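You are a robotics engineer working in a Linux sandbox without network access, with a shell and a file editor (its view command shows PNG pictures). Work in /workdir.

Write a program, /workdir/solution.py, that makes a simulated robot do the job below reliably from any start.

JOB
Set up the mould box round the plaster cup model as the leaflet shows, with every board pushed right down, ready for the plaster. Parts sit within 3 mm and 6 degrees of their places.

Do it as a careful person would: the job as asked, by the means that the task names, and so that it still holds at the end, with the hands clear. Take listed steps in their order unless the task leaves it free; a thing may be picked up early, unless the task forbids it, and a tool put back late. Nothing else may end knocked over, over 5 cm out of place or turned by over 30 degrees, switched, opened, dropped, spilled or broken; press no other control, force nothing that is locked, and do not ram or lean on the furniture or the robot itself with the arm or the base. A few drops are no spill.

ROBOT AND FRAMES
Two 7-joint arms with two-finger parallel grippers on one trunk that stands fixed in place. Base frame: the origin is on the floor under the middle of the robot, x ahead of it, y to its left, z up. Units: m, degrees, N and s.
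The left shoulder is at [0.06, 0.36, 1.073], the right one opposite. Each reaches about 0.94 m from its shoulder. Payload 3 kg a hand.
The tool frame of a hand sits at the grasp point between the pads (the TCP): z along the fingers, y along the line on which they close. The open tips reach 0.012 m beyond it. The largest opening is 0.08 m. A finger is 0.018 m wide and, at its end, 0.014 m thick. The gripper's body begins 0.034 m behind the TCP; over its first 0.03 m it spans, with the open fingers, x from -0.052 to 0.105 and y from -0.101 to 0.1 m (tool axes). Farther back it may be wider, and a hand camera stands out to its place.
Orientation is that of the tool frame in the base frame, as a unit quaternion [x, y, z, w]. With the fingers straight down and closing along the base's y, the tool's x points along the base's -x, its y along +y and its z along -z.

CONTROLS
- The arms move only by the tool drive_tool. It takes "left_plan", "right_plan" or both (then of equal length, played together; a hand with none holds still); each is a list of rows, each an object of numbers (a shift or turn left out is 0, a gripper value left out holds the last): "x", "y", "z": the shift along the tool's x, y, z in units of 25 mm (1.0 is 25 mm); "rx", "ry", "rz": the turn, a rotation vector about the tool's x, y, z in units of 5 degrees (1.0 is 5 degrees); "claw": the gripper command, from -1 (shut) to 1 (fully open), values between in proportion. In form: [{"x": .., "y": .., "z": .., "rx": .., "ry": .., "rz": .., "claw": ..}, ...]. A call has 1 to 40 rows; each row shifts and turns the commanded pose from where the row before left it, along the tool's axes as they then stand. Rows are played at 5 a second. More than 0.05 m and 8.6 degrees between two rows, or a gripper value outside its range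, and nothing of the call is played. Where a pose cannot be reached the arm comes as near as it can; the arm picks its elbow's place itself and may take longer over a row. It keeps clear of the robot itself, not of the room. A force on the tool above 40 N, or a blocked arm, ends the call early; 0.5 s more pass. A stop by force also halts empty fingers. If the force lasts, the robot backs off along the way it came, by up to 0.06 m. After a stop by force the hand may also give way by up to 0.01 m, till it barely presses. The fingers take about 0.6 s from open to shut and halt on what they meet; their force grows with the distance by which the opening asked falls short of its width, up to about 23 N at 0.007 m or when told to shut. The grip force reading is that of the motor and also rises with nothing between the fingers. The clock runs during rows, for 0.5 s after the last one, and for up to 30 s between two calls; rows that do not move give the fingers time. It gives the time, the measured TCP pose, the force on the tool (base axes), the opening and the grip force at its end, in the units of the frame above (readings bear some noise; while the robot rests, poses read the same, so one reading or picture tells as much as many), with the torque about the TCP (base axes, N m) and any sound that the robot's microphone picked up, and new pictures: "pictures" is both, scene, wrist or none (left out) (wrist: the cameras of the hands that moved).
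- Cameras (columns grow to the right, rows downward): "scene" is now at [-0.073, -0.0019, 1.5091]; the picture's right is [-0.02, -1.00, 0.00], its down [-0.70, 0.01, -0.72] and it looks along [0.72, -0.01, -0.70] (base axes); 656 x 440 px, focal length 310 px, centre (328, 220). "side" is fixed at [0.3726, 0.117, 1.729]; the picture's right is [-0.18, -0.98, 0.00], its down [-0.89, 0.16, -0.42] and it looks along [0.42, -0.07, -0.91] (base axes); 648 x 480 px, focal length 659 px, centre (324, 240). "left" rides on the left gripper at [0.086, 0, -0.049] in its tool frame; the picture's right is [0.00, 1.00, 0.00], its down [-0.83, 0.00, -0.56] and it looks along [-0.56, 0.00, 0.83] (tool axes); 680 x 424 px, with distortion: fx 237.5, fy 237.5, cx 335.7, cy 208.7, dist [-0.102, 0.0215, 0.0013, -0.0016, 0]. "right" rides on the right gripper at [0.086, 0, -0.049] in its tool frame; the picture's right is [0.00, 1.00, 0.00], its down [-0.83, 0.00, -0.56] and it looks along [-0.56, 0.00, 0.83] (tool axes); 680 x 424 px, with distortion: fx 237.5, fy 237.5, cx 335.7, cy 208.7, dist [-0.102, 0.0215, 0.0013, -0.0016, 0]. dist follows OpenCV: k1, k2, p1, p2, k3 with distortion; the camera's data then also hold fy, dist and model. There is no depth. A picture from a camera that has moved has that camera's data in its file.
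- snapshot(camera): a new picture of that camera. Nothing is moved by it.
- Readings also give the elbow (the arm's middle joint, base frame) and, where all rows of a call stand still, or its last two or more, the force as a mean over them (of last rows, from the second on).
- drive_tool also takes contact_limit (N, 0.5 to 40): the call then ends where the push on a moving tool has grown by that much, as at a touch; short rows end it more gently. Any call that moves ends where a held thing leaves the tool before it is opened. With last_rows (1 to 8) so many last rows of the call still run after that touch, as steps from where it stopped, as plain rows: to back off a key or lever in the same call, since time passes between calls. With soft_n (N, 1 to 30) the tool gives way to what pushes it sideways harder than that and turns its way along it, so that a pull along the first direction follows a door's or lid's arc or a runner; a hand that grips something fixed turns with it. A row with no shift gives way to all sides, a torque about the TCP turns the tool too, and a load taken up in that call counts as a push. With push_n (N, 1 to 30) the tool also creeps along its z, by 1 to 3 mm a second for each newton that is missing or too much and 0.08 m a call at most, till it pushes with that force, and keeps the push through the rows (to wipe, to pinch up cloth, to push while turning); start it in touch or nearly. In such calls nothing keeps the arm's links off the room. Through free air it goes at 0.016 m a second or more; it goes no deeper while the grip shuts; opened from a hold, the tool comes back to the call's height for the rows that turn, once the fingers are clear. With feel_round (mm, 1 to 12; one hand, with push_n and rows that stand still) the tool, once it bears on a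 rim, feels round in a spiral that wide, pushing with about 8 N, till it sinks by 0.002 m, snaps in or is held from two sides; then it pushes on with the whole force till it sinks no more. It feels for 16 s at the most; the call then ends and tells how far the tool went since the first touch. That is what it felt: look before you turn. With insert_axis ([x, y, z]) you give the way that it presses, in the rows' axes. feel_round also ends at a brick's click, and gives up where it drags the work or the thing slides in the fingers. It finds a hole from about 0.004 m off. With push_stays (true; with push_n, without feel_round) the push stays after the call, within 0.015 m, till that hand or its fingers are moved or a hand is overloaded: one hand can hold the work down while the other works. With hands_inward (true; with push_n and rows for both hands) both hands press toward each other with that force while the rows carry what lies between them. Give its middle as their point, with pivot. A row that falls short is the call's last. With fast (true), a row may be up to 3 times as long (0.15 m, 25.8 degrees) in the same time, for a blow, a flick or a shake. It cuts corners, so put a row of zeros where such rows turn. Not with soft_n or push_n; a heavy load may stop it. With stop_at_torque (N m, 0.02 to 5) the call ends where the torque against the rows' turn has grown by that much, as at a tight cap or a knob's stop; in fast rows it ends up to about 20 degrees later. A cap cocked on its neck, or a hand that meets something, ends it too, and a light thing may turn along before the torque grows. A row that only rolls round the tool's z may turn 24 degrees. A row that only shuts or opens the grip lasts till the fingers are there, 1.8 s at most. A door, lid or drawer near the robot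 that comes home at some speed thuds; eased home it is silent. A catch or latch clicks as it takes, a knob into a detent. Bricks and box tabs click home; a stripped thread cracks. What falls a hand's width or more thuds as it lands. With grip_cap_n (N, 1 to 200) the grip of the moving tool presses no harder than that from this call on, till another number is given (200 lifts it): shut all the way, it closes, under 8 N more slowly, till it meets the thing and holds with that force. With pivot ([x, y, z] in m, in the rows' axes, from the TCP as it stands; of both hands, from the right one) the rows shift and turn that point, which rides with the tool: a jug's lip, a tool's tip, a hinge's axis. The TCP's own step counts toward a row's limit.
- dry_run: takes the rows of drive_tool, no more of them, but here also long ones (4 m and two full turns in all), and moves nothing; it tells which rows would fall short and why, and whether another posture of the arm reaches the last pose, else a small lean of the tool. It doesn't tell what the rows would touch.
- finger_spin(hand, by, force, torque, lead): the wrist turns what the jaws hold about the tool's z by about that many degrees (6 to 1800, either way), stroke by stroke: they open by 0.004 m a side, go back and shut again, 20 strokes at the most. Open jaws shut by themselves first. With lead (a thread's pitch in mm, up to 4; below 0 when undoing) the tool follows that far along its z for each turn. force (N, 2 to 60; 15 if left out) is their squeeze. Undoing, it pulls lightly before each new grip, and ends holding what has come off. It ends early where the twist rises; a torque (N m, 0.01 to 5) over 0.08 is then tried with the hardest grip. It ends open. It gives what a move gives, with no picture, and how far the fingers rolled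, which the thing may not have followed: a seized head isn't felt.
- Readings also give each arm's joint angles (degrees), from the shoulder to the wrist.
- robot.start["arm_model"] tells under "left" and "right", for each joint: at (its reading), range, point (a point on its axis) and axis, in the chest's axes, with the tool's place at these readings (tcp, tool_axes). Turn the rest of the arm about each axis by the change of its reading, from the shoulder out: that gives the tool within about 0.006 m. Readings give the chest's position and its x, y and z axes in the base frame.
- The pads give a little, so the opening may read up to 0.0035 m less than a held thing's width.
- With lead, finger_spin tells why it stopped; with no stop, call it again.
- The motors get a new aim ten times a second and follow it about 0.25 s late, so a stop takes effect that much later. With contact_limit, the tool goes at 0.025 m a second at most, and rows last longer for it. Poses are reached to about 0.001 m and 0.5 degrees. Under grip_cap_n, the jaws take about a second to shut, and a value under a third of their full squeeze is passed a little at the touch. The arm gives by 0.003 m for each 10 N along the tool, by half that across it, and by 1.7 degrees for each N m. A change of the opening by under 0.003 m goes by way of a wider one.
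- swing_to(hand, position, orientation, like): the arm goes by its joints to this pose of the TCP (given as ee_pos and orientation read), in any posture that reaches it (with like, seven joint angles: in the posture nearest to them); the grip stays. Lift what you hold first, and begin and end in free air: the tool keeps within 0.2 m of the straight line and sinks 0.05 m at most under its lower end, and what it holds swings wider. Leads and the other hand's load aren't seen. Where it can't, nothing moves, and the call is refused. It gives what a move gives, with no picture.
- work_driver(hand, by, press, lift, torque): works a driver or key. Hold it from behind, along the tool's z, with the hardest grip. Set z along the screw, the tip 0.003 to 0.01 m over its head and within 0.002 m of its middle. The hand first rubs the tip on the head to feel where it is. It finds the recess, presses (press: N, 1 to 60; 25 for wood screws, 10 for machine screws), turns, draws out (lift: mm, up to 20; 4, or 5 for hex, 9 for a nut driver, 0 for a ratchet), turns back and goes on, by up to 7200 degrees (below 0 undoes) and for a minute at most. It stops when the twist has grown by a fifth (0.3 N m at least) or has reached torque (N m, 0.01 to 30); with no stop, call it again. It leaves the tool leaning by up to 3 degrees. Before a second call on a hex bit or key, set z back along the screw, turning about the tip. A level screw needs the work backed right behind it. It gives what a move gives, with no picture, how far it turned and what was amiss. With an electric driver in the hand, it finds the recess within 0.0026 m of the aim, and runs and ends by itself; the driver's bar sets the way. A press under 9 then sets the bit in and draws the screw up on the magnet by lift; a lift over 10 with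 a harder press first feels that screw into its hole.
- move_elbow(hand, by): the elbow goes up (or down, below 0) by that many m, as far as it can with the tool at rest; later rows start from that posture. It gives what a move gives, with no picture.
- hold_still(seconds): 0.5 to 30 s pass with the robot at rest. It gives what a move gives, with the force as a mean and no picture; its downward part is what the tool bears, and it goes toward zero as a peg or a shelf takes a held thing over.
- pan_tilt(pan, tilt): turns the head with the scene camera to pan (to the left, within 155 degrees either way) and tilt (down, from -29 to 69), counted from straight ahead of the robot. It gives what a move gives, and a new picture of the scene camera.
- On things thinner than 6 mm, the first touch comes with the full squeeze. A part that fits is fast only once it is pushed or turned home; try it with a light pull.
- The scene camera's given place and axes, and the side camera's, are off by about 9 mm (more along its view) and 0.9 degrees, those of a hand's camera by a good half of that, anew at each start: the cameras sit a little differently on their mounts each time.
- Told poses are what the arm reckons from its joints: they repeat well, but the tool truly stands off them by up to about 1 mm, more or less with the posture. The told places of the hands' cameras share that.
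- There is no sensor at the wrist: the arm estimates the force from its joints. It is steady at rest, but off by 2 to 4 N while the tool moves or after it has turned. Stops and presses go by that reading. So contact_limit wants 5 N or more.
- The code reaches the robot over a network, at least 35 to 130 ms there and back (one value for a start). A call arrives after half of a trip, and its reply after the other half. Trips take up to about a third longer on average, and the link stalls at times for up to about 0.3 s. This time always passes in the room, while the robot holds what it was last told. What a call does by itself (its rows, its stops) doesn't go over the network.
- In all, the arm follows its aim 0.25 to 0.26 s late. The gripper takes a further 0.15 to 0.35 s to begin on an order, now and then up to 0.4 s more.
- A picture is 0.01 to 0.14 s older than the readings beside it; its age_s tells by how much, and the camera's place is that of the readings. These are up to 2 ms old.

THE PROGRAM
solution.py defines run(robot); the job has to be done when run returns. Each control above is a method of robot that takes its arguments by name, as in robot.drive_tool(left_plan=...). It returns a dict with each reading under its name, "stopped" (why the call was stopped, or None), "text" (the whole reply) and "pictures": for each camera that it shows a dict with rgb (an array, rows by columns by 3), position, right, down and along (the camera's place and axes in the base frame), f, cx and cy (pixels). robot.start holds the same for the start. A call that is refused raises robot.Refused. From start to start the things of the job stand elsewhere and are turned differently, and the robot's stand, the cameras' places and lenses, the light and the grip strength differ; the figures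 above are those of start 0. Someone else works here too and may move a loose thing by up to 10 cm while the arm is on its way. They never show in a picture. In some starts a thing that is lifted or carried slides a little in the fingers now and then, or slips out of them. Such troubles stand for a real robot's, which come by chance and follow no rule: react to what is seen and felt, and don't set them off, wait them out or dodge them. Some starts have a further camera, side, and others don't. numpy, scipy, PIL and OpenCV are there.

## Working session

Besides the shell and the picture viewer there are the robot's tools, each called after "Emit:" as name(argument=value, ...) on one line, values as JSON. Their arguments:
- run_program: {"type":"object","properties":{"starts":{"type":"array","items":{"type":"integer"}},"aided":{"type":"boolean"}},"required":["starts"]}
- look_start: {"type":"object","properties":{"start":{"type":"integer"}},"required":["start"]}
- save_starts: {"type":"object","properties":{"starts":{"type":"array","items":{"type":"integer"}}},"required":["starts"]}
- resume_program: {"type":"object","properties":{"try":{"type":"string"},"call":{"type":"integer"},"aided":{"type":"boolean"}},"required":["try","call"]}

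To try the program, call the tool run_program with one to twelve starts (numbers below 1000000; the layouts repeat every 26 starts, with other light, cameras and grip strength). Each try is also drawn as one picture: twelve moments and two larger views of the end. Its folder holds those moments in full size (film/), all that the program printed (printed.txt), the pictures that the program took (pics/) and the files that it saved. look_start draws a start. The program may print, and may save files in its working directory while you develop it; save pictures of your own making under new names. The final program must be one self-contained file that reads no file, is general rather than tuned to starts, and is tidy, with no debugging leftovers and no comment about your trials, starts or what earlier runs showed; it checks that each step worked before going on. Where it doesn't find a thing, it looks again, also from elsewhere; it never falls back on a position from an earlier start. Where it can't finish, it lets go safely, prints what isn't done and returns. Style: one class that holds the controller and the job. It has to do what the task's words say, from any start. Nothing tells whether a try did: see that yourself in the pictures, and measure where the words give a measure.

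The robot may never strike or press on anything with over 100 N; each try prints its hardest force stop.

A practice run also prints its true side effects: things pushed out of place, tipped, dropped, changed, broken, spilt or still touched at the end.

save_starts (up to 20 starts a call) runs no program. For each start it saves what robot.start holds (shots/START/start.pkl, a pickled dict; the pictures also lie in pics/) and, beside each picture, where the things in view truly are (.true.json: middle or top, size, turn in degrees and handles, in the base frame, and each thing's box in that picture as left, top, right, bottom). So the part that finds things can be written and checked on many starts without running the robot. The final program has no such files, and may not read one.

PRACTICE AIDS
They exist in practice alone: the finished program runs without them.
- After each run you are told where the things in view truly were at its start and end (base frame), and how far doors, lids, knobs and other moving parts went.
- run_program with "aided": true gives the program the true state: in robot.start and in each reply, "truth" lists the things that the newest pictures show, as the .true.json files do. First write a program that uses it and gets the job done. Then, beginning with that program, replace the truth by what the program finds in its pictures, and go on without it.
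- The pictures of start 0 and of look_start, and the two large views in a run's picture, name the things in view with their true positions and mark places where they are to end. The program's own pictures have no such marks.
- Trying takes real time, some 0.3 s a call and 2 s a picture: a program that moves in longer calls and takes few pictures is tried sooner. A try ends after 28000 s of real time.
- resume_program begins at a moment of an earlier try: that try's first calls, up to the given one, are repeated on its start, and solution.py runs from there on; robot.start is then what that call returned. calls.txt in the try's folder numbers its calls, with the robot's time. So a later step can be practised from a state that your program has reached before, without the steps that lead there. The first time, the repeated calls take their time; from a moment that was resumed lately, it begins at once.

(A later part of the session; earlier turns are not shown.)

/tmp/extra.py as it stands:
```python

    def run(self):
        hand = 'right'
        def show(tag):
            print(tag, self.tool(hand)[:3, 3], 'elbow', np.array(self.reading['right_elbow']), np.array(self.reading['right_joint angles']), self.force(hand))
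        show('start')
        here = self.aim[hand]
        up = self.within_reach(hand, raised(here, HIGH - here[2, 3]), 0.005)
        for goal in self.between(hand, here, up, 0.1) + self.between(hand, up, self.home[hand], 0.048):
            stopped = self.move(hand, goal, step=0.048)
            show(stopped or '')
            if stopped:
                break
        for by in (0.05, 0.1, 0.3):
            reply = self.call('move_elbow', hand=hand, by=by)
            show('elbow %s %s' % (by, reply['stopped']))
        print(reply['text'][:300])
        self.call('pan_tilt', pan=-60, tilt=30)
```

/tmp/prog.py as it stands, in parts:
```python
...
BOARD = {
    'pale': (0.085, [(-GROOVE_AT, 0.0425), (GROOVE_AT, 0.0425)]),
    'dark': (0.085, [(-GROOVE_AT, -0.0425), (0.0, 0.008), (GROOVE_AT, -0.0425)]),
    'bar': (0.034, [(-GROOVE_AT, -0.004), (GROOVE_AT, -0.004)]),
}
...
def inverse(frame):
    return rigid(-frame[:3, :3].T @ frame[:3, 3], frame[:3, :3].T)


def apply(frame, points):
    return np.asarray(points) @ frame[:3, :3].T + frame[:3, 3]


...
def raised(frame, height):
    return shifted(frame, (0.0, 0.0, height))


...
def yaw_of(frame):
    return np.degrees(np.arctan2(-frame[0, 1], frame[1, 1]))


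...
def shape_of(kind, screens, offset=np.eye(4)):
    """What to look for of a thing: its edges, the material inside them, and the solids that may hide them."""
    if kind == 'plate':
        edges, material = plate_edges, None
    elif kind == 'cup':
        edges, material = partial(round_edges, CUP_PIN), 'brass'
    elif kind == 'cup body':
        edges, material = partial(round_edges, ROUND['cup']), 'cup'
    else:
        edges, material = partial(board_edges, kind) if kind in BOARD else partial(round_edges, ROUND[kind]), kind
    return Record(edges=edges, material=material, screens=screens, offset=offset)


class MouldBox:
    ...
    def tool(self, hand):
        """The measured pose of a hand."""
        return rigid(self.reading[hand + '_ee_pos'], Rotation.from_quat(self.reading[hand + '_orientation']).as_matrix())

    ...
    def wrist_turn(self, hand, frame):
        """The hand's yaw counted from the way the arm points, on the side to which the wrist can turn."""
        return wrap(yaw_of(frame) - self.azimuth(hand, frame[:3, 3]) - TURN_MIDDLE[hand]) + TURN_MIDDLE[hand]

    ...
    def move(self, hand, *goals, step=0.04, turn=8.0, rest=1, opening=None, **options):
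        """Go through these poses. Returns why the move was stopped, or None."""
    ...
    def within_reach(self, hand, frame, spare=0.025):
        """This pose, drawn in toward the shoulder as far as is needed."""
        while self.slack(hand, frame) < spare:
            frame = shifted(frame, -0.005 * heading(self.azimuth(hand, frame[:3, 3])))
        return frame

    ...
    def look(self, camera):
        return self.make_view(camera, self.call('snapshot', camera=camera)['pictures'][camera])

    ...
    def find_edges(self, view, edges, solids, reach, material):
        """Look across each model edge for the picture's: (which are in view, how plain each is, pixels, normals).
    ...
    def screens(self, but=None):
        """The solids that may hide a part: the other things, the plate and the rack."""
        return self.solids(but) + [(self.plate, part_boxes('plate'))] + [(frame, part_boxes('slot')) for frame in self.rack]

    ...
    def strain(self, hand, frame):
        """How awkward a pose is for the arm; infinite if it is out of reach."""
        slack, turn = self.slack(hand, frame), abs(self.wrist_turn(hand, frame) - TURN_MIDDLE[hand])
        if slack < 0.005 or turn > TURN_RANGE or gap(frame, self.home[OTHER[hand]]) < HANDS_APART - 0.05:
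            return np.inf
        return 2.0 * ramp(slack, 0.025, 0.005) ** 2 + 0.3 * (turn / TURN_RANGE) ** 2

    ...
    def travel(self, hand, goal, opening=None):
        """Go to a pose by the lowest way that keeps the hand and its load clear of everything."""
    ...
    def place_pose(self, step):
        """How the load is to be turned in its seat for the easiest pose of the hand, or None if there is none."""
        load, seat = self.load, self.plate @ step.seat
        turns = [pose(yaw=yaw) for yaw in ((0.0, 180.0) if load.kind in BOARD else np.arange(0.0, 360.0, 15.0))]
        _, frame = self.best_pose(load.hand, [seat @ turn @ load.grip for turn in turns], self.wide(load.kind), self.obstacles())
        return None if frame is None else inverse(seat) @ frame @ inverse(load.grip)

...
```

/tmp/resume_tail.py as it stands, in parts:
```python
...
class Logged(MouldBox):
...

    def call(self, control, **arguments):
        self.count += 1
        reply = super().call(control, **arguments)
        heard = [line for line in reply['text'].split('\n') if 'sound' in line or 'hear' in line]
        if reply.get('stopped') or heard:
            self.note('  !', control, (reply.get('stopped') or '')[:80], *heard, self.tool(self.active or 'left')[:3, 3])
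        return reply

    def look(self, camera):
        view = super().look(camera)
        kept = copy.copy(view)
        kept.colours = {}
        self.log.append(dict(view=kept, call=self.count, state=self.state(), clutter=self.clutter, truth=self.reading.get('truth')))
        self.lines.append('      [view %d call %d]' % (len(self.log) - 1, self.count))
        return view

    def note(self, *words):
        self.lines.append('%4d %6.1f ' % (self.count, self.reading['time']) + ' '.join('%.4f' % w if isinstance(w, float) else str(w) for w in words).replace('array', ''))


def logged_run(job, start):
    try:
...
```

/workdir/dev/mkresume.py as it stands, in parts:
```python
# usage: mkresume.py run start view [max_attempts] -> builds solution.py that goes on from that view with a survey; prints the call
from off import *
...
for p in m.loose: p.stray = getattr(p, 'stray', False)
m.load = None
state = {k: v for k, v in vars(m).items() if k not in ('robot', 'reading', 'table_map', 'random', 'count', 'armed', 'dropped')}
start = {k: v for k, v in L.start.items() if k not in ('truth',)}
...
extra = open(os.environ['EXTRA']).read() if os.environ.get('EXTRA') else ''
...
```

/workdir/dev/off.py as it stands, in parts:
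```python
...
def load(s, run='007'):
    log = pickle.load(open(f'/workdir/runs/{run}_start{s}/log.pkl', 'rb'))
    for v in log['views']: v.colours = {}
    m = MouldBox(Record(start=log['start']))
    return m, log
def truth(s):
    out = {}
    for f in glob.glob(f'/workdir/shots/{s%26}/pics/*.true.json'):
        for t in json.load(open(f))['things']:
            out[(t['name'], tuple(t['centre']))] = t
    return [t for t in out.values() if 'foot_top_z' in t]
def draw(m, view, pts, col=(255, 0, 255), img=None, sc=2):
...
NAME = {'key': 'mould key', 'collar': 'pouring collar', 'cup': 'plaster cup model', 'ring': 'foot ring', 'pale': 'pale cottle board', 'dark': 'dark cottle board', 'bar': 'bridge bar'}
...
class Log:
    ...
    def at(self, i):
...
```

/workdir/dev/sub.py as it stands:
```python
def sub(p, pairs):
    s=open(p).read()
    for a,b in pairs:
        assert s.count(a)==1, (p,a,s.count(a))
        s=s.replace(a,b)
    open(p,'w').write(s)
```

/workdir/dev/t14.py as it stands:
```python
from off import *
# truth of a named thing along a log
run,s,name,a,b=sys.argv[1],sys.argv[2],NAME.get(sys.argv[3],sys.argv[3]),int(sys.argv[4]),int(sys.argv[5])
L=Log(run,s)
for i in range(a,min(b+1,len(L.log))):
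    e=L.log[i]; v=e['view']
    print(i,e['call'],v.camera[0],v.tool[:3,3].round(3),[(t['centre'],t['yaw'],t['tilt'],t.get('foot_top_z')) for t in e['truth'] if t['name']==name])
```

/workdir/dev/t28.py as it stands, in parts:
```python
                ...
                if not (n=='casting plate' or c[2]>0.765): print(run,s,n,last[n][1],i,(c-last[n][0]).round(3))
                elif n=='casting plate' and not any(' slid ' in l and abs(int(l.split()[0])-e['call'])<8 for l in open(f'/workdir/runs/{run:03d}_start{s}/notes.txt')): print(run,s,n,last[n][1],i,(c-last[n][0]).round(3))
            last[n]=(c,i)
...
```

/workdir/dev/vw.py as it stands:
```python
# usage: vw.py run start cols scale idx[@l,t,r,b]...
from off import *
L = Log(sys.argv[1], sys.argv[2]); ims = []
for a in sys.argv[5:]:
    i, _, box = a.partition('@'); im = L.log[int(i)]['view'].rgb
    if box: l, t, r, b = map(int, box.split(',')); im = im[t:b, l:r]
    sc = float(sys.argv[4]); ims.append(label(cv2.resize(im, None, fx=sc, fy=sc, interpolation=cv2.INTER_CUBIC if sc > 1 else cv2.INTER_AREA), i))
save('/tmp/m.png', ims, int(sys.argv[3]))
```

View /tmp/m.png

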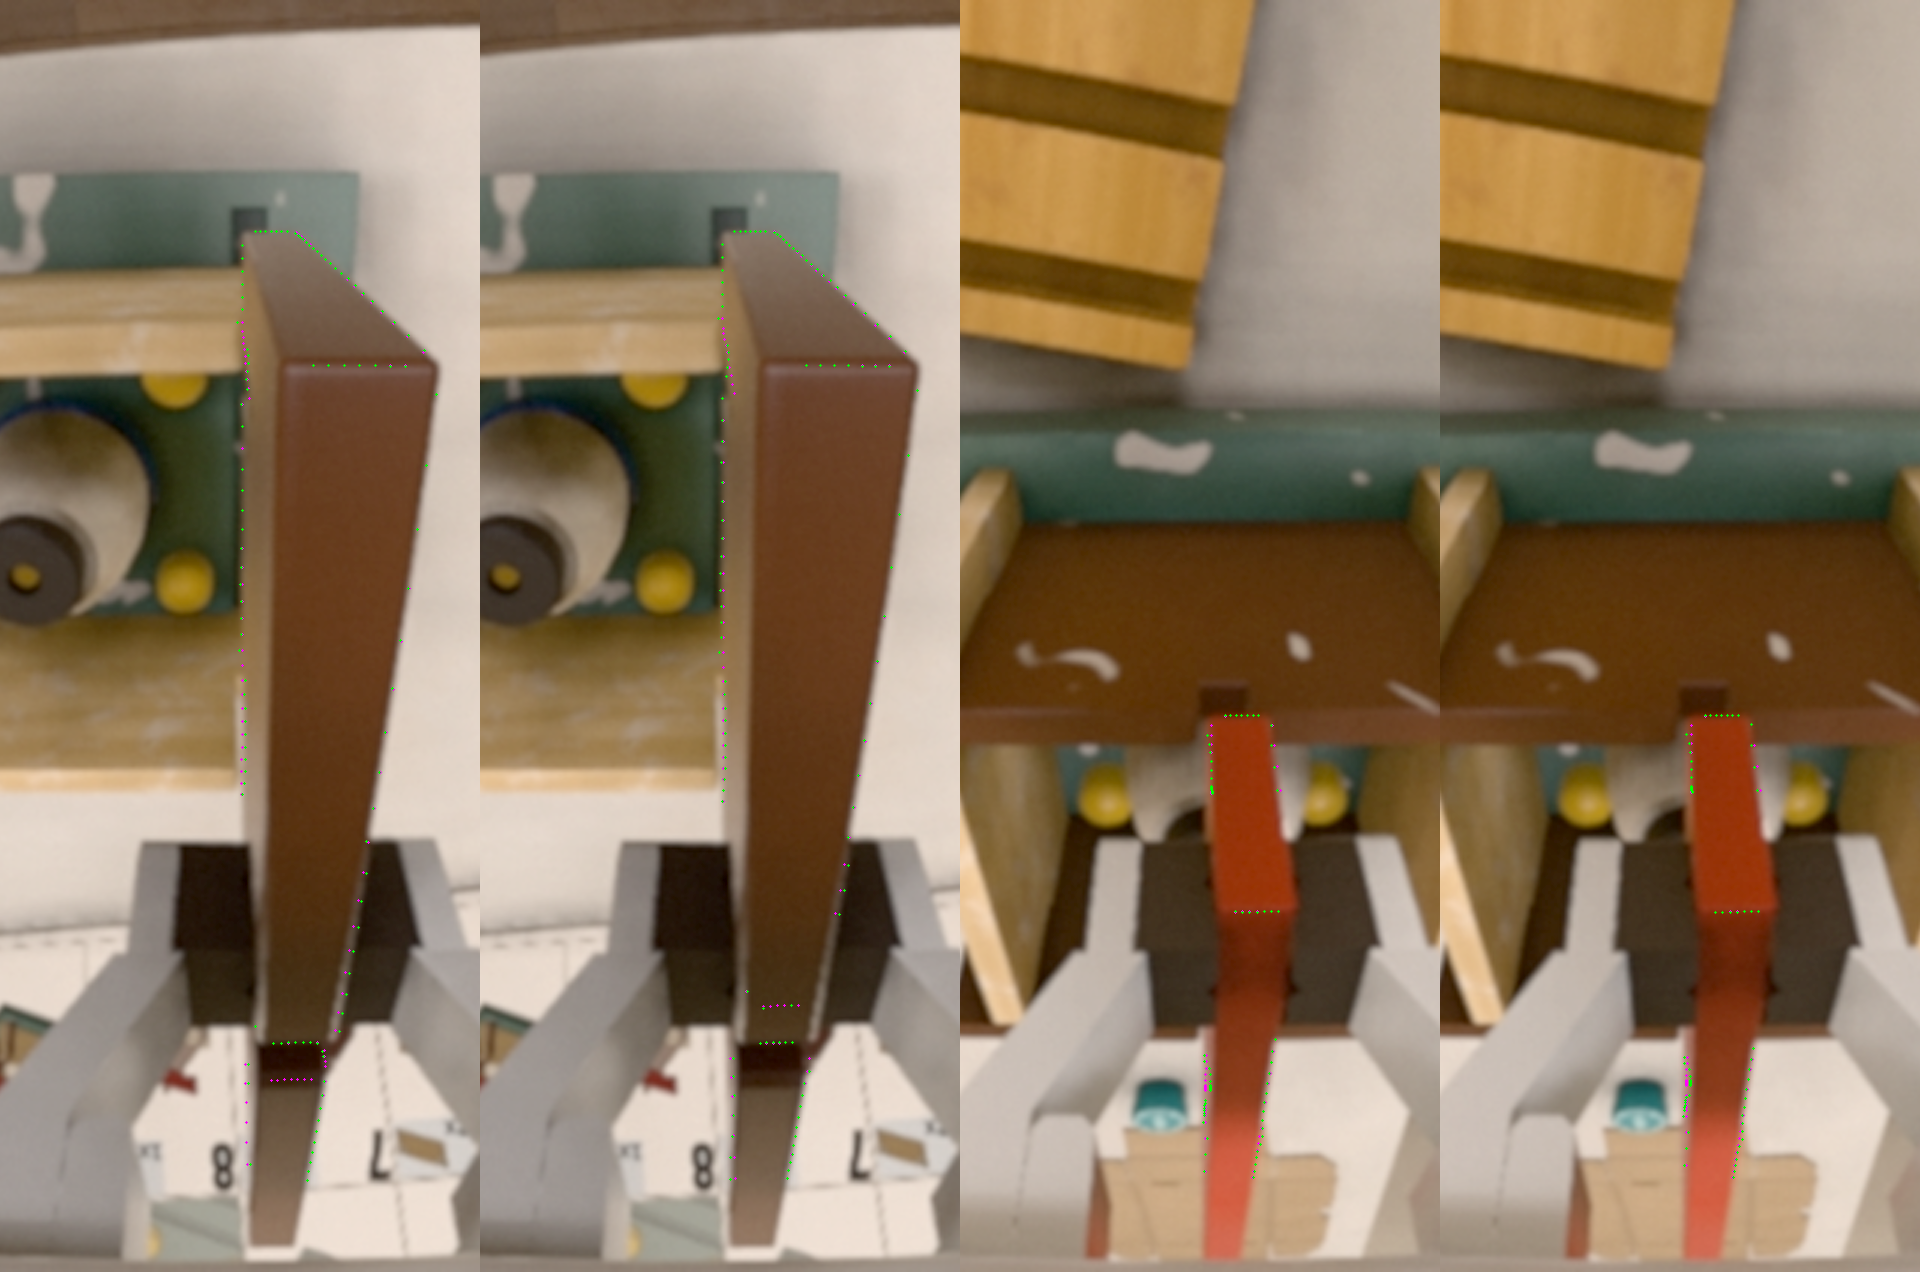

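```bash
cd /workdir/dev && sed -n '/ 512.6 STEP/,/ 561.1/p' ../runs/013_start143/notes.txt | sed 's/  */ /g' | cut -c1-170; python t14.py 13 143 pale 88 93 | cut -c1-200; python t14.py 13 143 dark 59 66 | cut -c1-220; grep -h "over the spot" ../runs/01[23]*/notes.txt | sed 's/  */ /g' | cut -c1-130; python vw.py 13 143 3 0.9 88 89 90 91 92 64
```

```text
 298 512.6 STEP pale ('right', 1.9450938139622418, ([-0. , 0. , 0.074]), 7.016709298534876e-15)
 [view 89 call 302]
 302 522.9 hover pale [0.0003 0.0006 0. ]
 [view 90 call 304]
 304 525.5 hover pale [-0. -0.0001 0. ]
 308 531.6 grasp pale False [ 0.0006 0.0005 -0.0007] 0.0089
 [view 91 call 309]
 309 531.6 taken [0. 0.0001 0.001 ] 0.9065
 318 547.4 ! drive_tool stopped in row 8 (right hand): the force on the tool changed by as much as was a [ 0.6974 -0.1072 0.8367]
 318 547.4 set down [-0.0011 -0.0003 -0.016 ]
 320 550.7 ! drive_tool stopped in row 7 (right hand): the force on the tool changed by as much as was a [ 0.6954 -0.1065 0.8369]
 320 550.7 set down [ 0.0003 0.0004 -0.0162]
 322 554.2 ! drive_tool stopped in row 8 (right hand): the force on the tool changed by as much as was a [ 0.6971 -0.1084 0.8369]
 322 554.2 set down [-0.0002 -0.0005 -0.0162]
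 324 557.6 ! drive_tool stopped in row 7 (right hand): the force on the tool changed by as much as was a [ 0.6951 -0.105 0.8368]
 324 557.6 set down [ 0.0001 0.0003 -0.0161]
 326 561.1 ! drive_tool stopped in row 7 (right hand): the force on the tool changed by as much as was a [ 0.6981 -0.1097 0.8369]
88 298 l [0.656 0.062 0.882] [([0.697, -0.107, 0.788], 22.0, 0, [0.746, 0.831]), ([0.725, -0.175, 0.788], 22.0, 0, [0.746, 0.831])]
89 302 r [ 0.708 -0.157  0.91 ] [([0.697, -0.107, 0.788], 22.0, 0, [0.746, 0.831]), ([0.725, -0.175, 0.788], 22.0, 0, [0.746, 0.831])]
90 304 r [ 0.689 -0.11   0.88 ] [([0.697, -0.107, 0.788], 22.0, 0, [0.746, 0.831]), ([0.725, -0.175, 0.788], 22.0, 0, [0.746, 0.831])]
91 309 r [ 0.696 -0.108  0.821] [([0.697, -0.107, 0.788], 22.0, 0, [0.746, 0.831]), ([0.725, -0.175, 0.788], 22.0, 0, [0.746, 0.831])]
92 332 r [ 0.683 -0.069  1.04 ] [([0.708, -0.131, 0.794], 25.0, 29, [0.755, 0.834]), ([0.727, -0.183, 0.788], 25.0, 0, [0.746, 0.831])]
93 334 r [0.513 0.021 1.04 ] [([0.708, -0.131, 0.794], 25.0, 29, [0.755, 0.834]), ([0.727, -0.183, 0.788], 25.0, 0, [0.746, 0.831])]
59 188 l [0.602 0.013 0.754] [([0.711, -0.138, 0.788], 21.0, 0, [0.746, 0.831]), ([0.737, -0.207, 0.788], 21.0, 0, [0.746, 0.831])]
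60 198 l [0.683 0.271 1.039] [([0.711, -0.138, 0.788], 21.0, 0, [0.746, 0.831]), ([0.737, -0.207, 0.788], 21.0, 0, [0.746, 0.831])]
61 200 l [0.512 0.181 1.04 ] [([0.711, -0.138, 0.788], 21.0, 0, [0.746, 0.831]), ([0.737, -0.207, 0.788], 21.0, 0, [0.746, 0.831])]
62 202 l [0.513 0.001 1.04 ] [([0.711, -0.138, 0.788], 21.0, 0, [0.746, 0.831]), ([0.737, -0.207, 0.788], 21.0, 0, [0.746, 0.831])]
63 204 l [ 0.654 -0.069  1.04 ] [([0.711, -0.138, 0.788], 21.0, 0, [0.746, 0.831]), ([0.737, -0.207, 0.788], 21.0, 0, [0.746, 0.831])]
64 206 l [0.745 0.108 1.04 ] [([0.711, -0.138, 0.788], 21.0, 0, [0.746, 0.831]), ([0.737, -0.207, 0.788], 21.0, 0, [0.746, 0.831])]
65 216 r [0.651 0.107 0.886] [([0.711, -0.141, 0.788], 22.0, 0, [0.746, 0.831]), ([0.729, 0.117, 0.892], 7.0, 1, [0.849, 0.936])]
66 227 r [0.633 0.095 1.051] [([0.711, -0.141, 0.788], 22.0, 0, [0.746, 0.831]), ([0.365, 0.214, 0.004], 93.0, 90, [0.0, 0.009])]
 20 356.2 over the spot True 0.0086 0.8731 117 [ 0.0005 0.0003 0.0002 0.0036 -0.0097 0.0028]
 319 491.1 over the spot True 0.0088 0.8454 82 [ 0.0008 -0.0005 -0. -0.0049 -0.0005 -0.0105]
 383 613.4 over the spot True 0.0086 0.9060 106 [ 0.0018 -0.003 0.0001 -0.0006 -0.0085 -0.0426]
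 242 389.2 over the spot True 0.0084 0.5242 65 [ 0.0034 0.0005 -0.0101 0.0184 0.0128 0.0014]
 290 553.0 over the spot True 0.0084 0.7857 99 [-0.0006 0.0001 0.0008 0.0012 0.0058 0.0012]
 312 622.3 over the spot True 0.0087 0.9254 124 [-0.0007 0. 0.0004 -0.0007 -0.0074 0.0028]
 336 699.3 over the spot True 0.0084 0.8333 70 [ 0.0032 -0.0027 0.0024 -0.0157 -0.0251 -0.0379]
 359 777.7 over the spot True 0.0087 1.0000 91 [ 0.0027 0. -0.0025 -0.0177 -0.0101 0.002 ]
 381 848.0 over the spot True 0.0081 0.5534 57 [-0.0026 -0.0004 0.0016 -0.0212 -0.1962 0.0071]
 404 920.0 over the spot True 0.0084 0.8916 74 [ 0.0009 -0.0003 0.0012 -0.0201 0.0149 0.0026]
 427 987.6 over the spot True 0.0084 0.9775 87 [-0.0001 -0.0002 -0.0001 -0.0183 0.0131 0.0013]
 450 1056.6 over the spot True 0.0084 1.0000 89 [-0.0007 -0.0001 -0.0002 -0.0194 0.0163 0.0009]
 216 350.8 over the spot False 0.0085 0.7652 101 [-0.0025 -0.0014 -0.0037 -0.0295 0.1299 0.0074]
 269 446.4 over the spot True 0.0083 0.4298 49 [ 0.0101 -0.0036 -0.009 0.0766 -0.0592 -0.067 ]
 293 521.0 over the spot True 0.0086 1.0000 67 [ 0.0044 -0.0004 -0.0024 -0.0057 -0.1339 -0.0024]
 327 634.0 over the spot True 0.0086 0.9238 97 [ 0.0003 -0.0002 0.0022 -0.0032 -0.0069 -0.0004]
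 350 695.8 over the spot True 0.0086 0.8667 65 [ 0.0011 0.0011 0.0012 0.0177 0.0209 -0.0114]
 321 494.7 over the spot True 0.0089 0.7929 111 [-0.0009 -0.0005 0.0016 -0.0085 0.0087 0.0038]
 454 887.2 over the spot True 0.0087 0.8589 140 [-0.0007 -0.0003 -0.0004 -0.0069 -0.0056 -0.0022]
```

View /tmp/m.png

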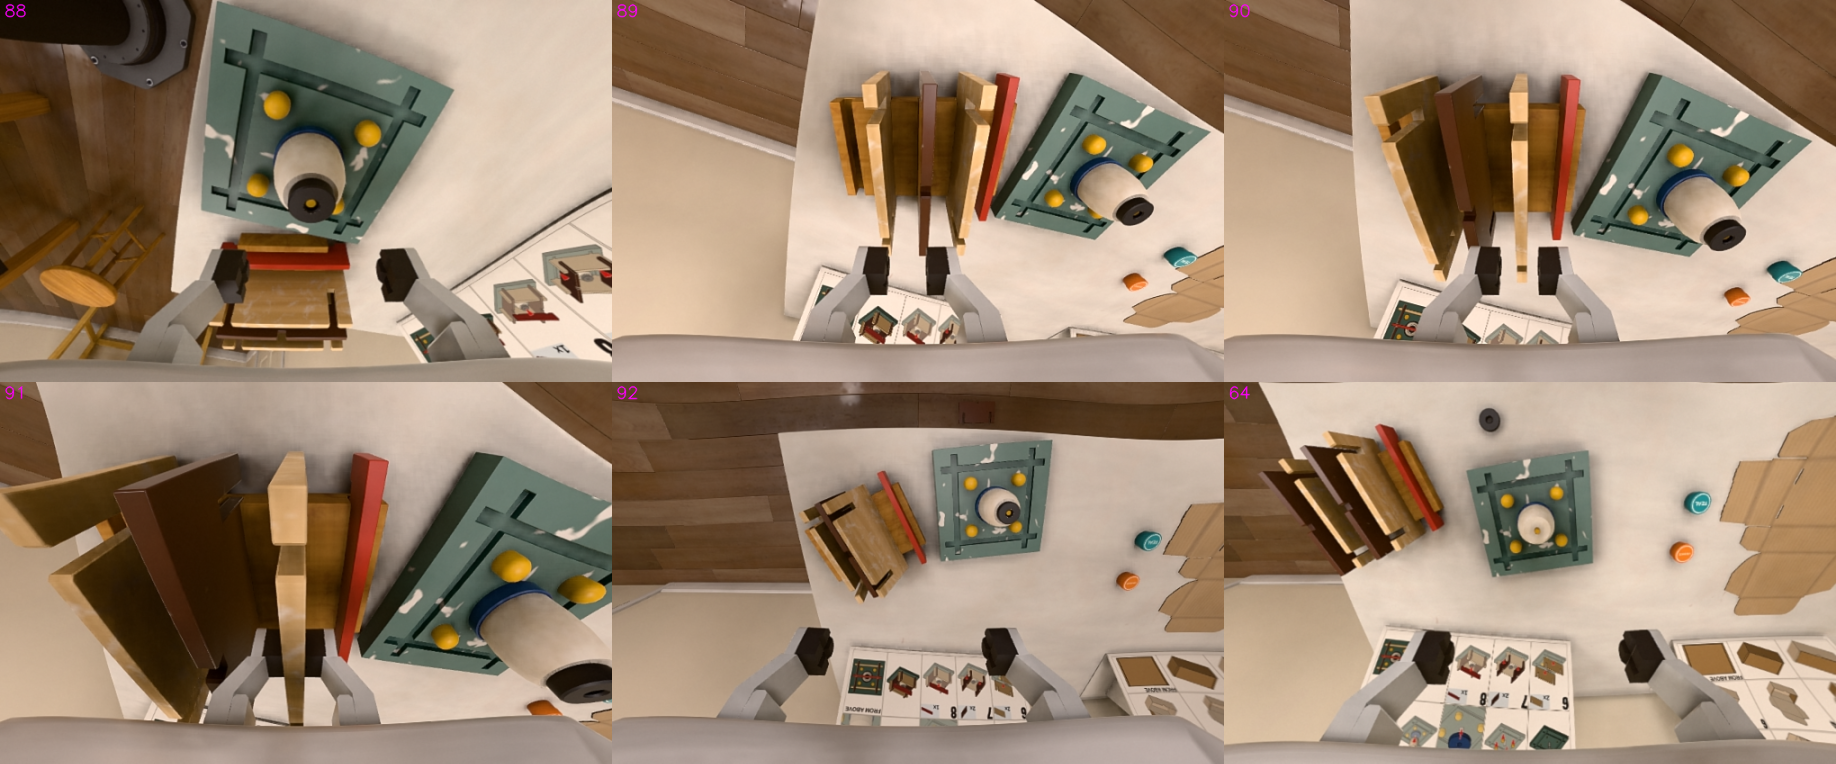

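```bash
cd /workdir/dev && python - <<'E'
from sub import sub
sub('mkresume.py',[("m.load = None\n","if not os.environ.get('KEEP'): m.load = None\n")])
open('/tmp/extra.py','w').write('''
    def call(self, control, **arguments):
        if control == 'drive_tool':
            reply = self.robot.dry_run(**{k: v for k, v in arguments.items() if k.endswith('plan')})
            print('DRY', {k: v for k, v in reply.items() if k not in self.reading and k != 'text'}, reply['stopped'], reply['text'][-700:])
        reply = super().call(control, **arguments)
        hand = 'right'
        print(control, len(arguments.get('right_plan', [])), self.tool(hand)[:3, 3], yaw_of(self.tool(hand)), 'elbow', np.array(self.reading['right_elbow']), np.array(self.reading['right_joint angles']), reply['stopped'], reply['text'].split('time:')[0][:300])
        return reply

    def run(self):
        hand = 'right'
        print(self.reading['right_joint angles'], self.reading['right_elbow'])
        step = self.steps[7]
        self.move(hand, raised(self.aim[hand], 0.03), step=0.012)
        turn = self.place_pose(step)
        goal = raised(self.plate @ step.seat @ turn @ self.load.grip, 0.06)
        print('goal', goal[:3, 3], yaw_of(goal), self.strain(hand, goal), self.wrist_turn(hand, goal))
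        print(self.travel(hand, self.within_reach(hand, goal, 0.004)))
        self.look(hand)
''')
E
KEEP=1 EXTRA=/tmp/extra.py python mkresume.py 13 143 91; sed -n 309,318p ../runs/013_start143/calls.txt; python - <<'E'
import pickle
d=pickle.load(open('/workdir/runs/013_start143/log.pkl','rb'))
print(d['start']['arm_model']['right']['range'])
E
```

```text
1892 solution.py
call 309
309 531.7 s snapshot
310 533.2 s drive_tool
311 535.8 s drive_tool
312 536.6 s drive_tool
313 537.3 s drive_tool
314 541.1 s drive_tool
315 543.0 s drive_tool
316 544.3 s drive_tool
317 545.3 s drive_tool
318 547.4 s drive_tool
[[-164.0, 164.0], [-99.0, 99.0], [-164.0, 164.0], [6.0, 174.0], [-164.0, 164.0], [-33.0, 179.0], [-209.0, 119.0]]
```

Emit:
resume_program(try="013_start143", call=309, aided=true)

```text
start 143: the program ran to its end; ended at 538 s after 9 calls; force stops 0; side effects: mb dark1 on the floor; mb pale0 is still touched; picture: runs/015_start143/film.png
truly, at the start (base frame, m): casting plate middle [0.783, 0.101, 0.769], turned -85.0 degrees; mould key middle [0.728, 0.225, 0.748], turned -104.0 degrees; mould key middle [0.79, 0.248, 0.748], turned -85.0 degrees; mould key middle [0.912, 0.193, 0.748], turned -74.0 degrees; mould key middle [0.846, 0.257, 0.748], turned -111.0 degrees; pouring collar middle [0.612, 0.232, 0.746], turned -71.0 degrees; plaster cup model middle [0.622, 0.092, 0.766], turned -98.0 degrees; foot ring middle [0.602, 0.013, 0.745], turned -85.0 degrees; pale cottle board middle [0.697, -0.103, 0.788], turned 21.0 degrees; dark cottle board middle [0.711, -0.138, 0.788], turned 21.0 degrees; pale cottle board middle [0.724, -0.172, 0.788], turned 21.0 degrees; dark cottle board middle [0.737, -0.207, 0.788],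 turned 21.0 degrees; bridge bar middle [0.684, -0.069, 0.763], turned 21.0 degrees; board rack middle [0.711, -0.138, 0.751], turned -69.0 degrees; colour pot middle [0.715, 0.392, 0.75], turned -84.0 degrees; colour pot middle [0.805, 0.39, 0.75], turned -84.0 degrees
truly, at the end (base frame, m): casting plate middle [0.657, 0.061, 0.769], turned -83.0 degrees; mould key middle [0.69, 0.102, 0.772], turned -113.0 degrees; mould key middle [0.698, 0.029, 0.772], turned -92.0 degrees; mould key middle [0.616, 0.094, 0.772], turned -23.0 degrees; mould key middle [0.624, 0.02, 0.772], turned -165.0 degrees; pouring collar middle [0.657, 0.061, 0.77], turned -77.0 degrees; plaster cup model middle [0.657, 0.061, 0.802], turned -146.0 degrees; foot ring middle [0.657, 0.061, 0.826], turned -112.0 degrees; pale cottle board middle [0.708, -0.011, 0.862], turned 63.0 degrees; dark cottle board middle [0.711, -0.141, 0.788], turned 22.0 degrees; pale cottle board middle [0.725, -0.175, 0.788], turned 22.0 degrees; dark cottle board middle [0.365, 0.214, 0.004], turned 93.0 degrees; bridge bar middle [0.683, -0.073, 0.763], turned 23.0 degrees; board rack middle [0.711, -0.141, 0.751], turned -68.0 degrees; mould box leaflet middle [1.099, -0.016, 0.873], turned -95.0 degrees; brown mailer right front ear middle [0.615, 0.547, 0.741], turned to -0.0 degrees (shut 90.0, open 0.0)
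truly, parts that move: brown mailer right front ear turns from 90 (shut) to 0 (open) degrees: -0 at the start, -0 to -0 on the way, -0 at the end; brown mailer right inner wall turns from 90 (shut) to 0 (open) degrees: 0 at the start, 0 to 0 on the way, 0 at the end
[149.8, -79.7, -104.9, 89.5, -79.3, 75.2, 34.2] [0.3722, -0.4489, 1.1089]
DRY {'every row is in reach': ''} None every row is in reach
drive_tool 4 [ 0.6963 -0.1076  0.8503] 22.260026747308203 elbow [ 0.3691 -0.452   1.123 ] [ 149.1  -77.5 -103.    90.   -77.4   77.1   34. ] None 
goal [0.7164 0.0674 0.8936] 96.33306685492099 0.011076092044183684 63.26691018133036
DRY {'right hand would fall short': 'row 9, 10, 11, 12, 13 (row 9: joint 1 at its end (1 is at the shoulder); short by 0.009 m and 4.0 degrees; another posture of the arm reaches the last pose)'} None right hand would fall short: row 9, 10, 11, 12, 13 (row 9: joint 1 at its end (1 is at the shoulder); short by 0.009 m and 4.0 degrees; another posture of the arm reaches the last pose)
drive_tool 17 [ 0.7071 -0.0125  0.8943] 62.9298038326812 elbow [ 0.386 -0.37   1.09 ] [163.6 -87.  -89.8  74.3 -87.1  90.6  -4.9] None 
DRY {'right hand would fall short': 'row 1, 2, 3, 4, 5 (row 1: joint 1 at its end (1 is at the shoulder); short by 0.016 m and 7.0 degrees; another posture of the arm reaches the last pose)'} None right hand would fall short: row 1, 2, 3, 4, 5 (row 1: joint 1 at its end (1 is at the shoulder); short by 0.016 m and 7.0 degrees; another posture of the arm reaches the last pose)
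drive_tool 6 [ 0.707  -0.0123  0.8943] 62.77272102180462 elbow [ 0.386 -0.37   1.09 ] [163.6 -87.  -89.8  74.3 -87.1  90.6  -4.9] None 
DRY {'right hand would fall short': 'row 1, 2, 3, 4, 5 (row 1: joint 1 at its end (1 is at the shoulder); short by 0.016 m and 6.0 degrees; another posture of the arm reaches the last pose)'} None right hand would fall short: row 1, 2, 3, 4, 5 (row 1: joint 1 at its end (1 is at the shoulder); short by 0.016 m and 6.0 degrees; another posture of the arm reaches the last pose)
drive_tool 6 [ 0.7079 -0.0121  0.8943] 63.34309982901226 elbow [ 0.3859 -0.369   1.0859] [163.8 -88.1 -88.5  74.  -88.5  91.4  -5.5] None 
False
snapshot 0 [ 0.7079 -0.0121  0.8943] 63.34309982901226 elbow [ 0.3859 -0.369   1.0859] [163.8 -88.1 -88.5  74.  -88.5  91.4  -5.5] None taken
```

```bash
cd /workdir/dev && cat > t52.py <<'E'
from off import *
def edges(m,v,kind,frame):
    sh=shape_of('cup body' if kind=='cup' else kind,[]); F=v.tool@frame
    p,t,o,c=sh.edges(apply(inverse(frame),m.mount[v.camera][:3,3])); R=F[:3,:3].T
    seen,plain,px,n=m.find_edges(v,(apply(F,p),t@R,o@R,c),m.screens(),2,sh.material)
    return seen,plain,px,np.abs(t[:,0])<0.5
rows=[]
for run,ss in ((9,range(104,116)),(10,range(116,128)),(13,range(140,152))):
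  for s in ss:
    L=Log(run,s); take=None
    notes=open(f'/workdir/runs/{run:03d}_start{s}/notes.txt').read().split('\n')
    held={}
    for a,b in zip(notes,notes[1:]):
        if '[view' in a and ' held ' in b: held[int(a.split()[1])]=float(b.split()[3])
    for i,e in enumerate(L.log):
        ld=e['state']['load']
        if ld is None or ld.kind not in BOARD: continue
        if not hasattr(ld,'mark'): take=i; ref=None; continue
        if i not in held: continue
        m,v=L.at(i)
        def tr(j):
            vv=L.log[j]['view']; c=apply(vv.tool@inverse(L.log[take]['state']['load'].grip),(0,0,BOARD[ld.kind][0]/2))
            T=[t for t in L.log[j]['truth'] if t['name']==NAME[ld.kind]]
            if not T: return None
            t=min(T,key=lambda t:np.linalg.norm(t['centre']-c)); return np.r_[apply(inverse(vv.tool),t['centre']), t['foot_top_z'][1]-t['foot_top_z'][0]]
        a,b=tr(take),tr(i)
        if a is None or b is None: continue
        if ref is None:
            m0,v0=L.at(take); ref=edges(m0,v0,ld.kind,ld.mark)
        now=edges(m,v,ld.kind,ld.mark)
        if len(now[0])!=len(ref[0]): print('len',run,s,i); continue
        was=(ref[1]>0)&now[0]; again=(now[1]>0)&(np.linalg.norm(now[2]-ref[2],axis=1)<0.8)
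        w=ref[1]*was
        rows.append((run,s,i,ld.kind,held[i]*1000,np.hypot(*(b-a)[[0,2]])*1000,(b-a)[3]*1000,(w*again)[ref[3]].sum()/max(w[ref[3]].sum(),1e-9),(w*again).sum()/w.sum(),int((was&ref[3]).sum())))
pickle.dump(rows,open('/tmp/slip.pkl','wb'))
print(len(rows))
for r in rows:
    if r[4]>2.5 or r[5]>2.2 or r[6]>2.5: print('%d %d v%d %s alarm %.1f true %.1f tall %.0f cross %.2f all %.2f n %d'%r)
ok=np.array([r[7:9] for r in rows if r[5]<1.5 and r[6]<2.5]); print(np.percentile(ok,[2,5,10,25,50],axis=0))
E
python t52.py
```

```text
Traceback (most recent call last):
  File "/workdir/dev/t52.py", line 14, in <module>
    if '[view' in a and ' held ' in b: held[int(a.split()[1])]=float(b.split()[3])
                                                               ~~~~~^^^^^^^^^^^^^^
ValueError: could not convert string to float: '[-0.0001'
```

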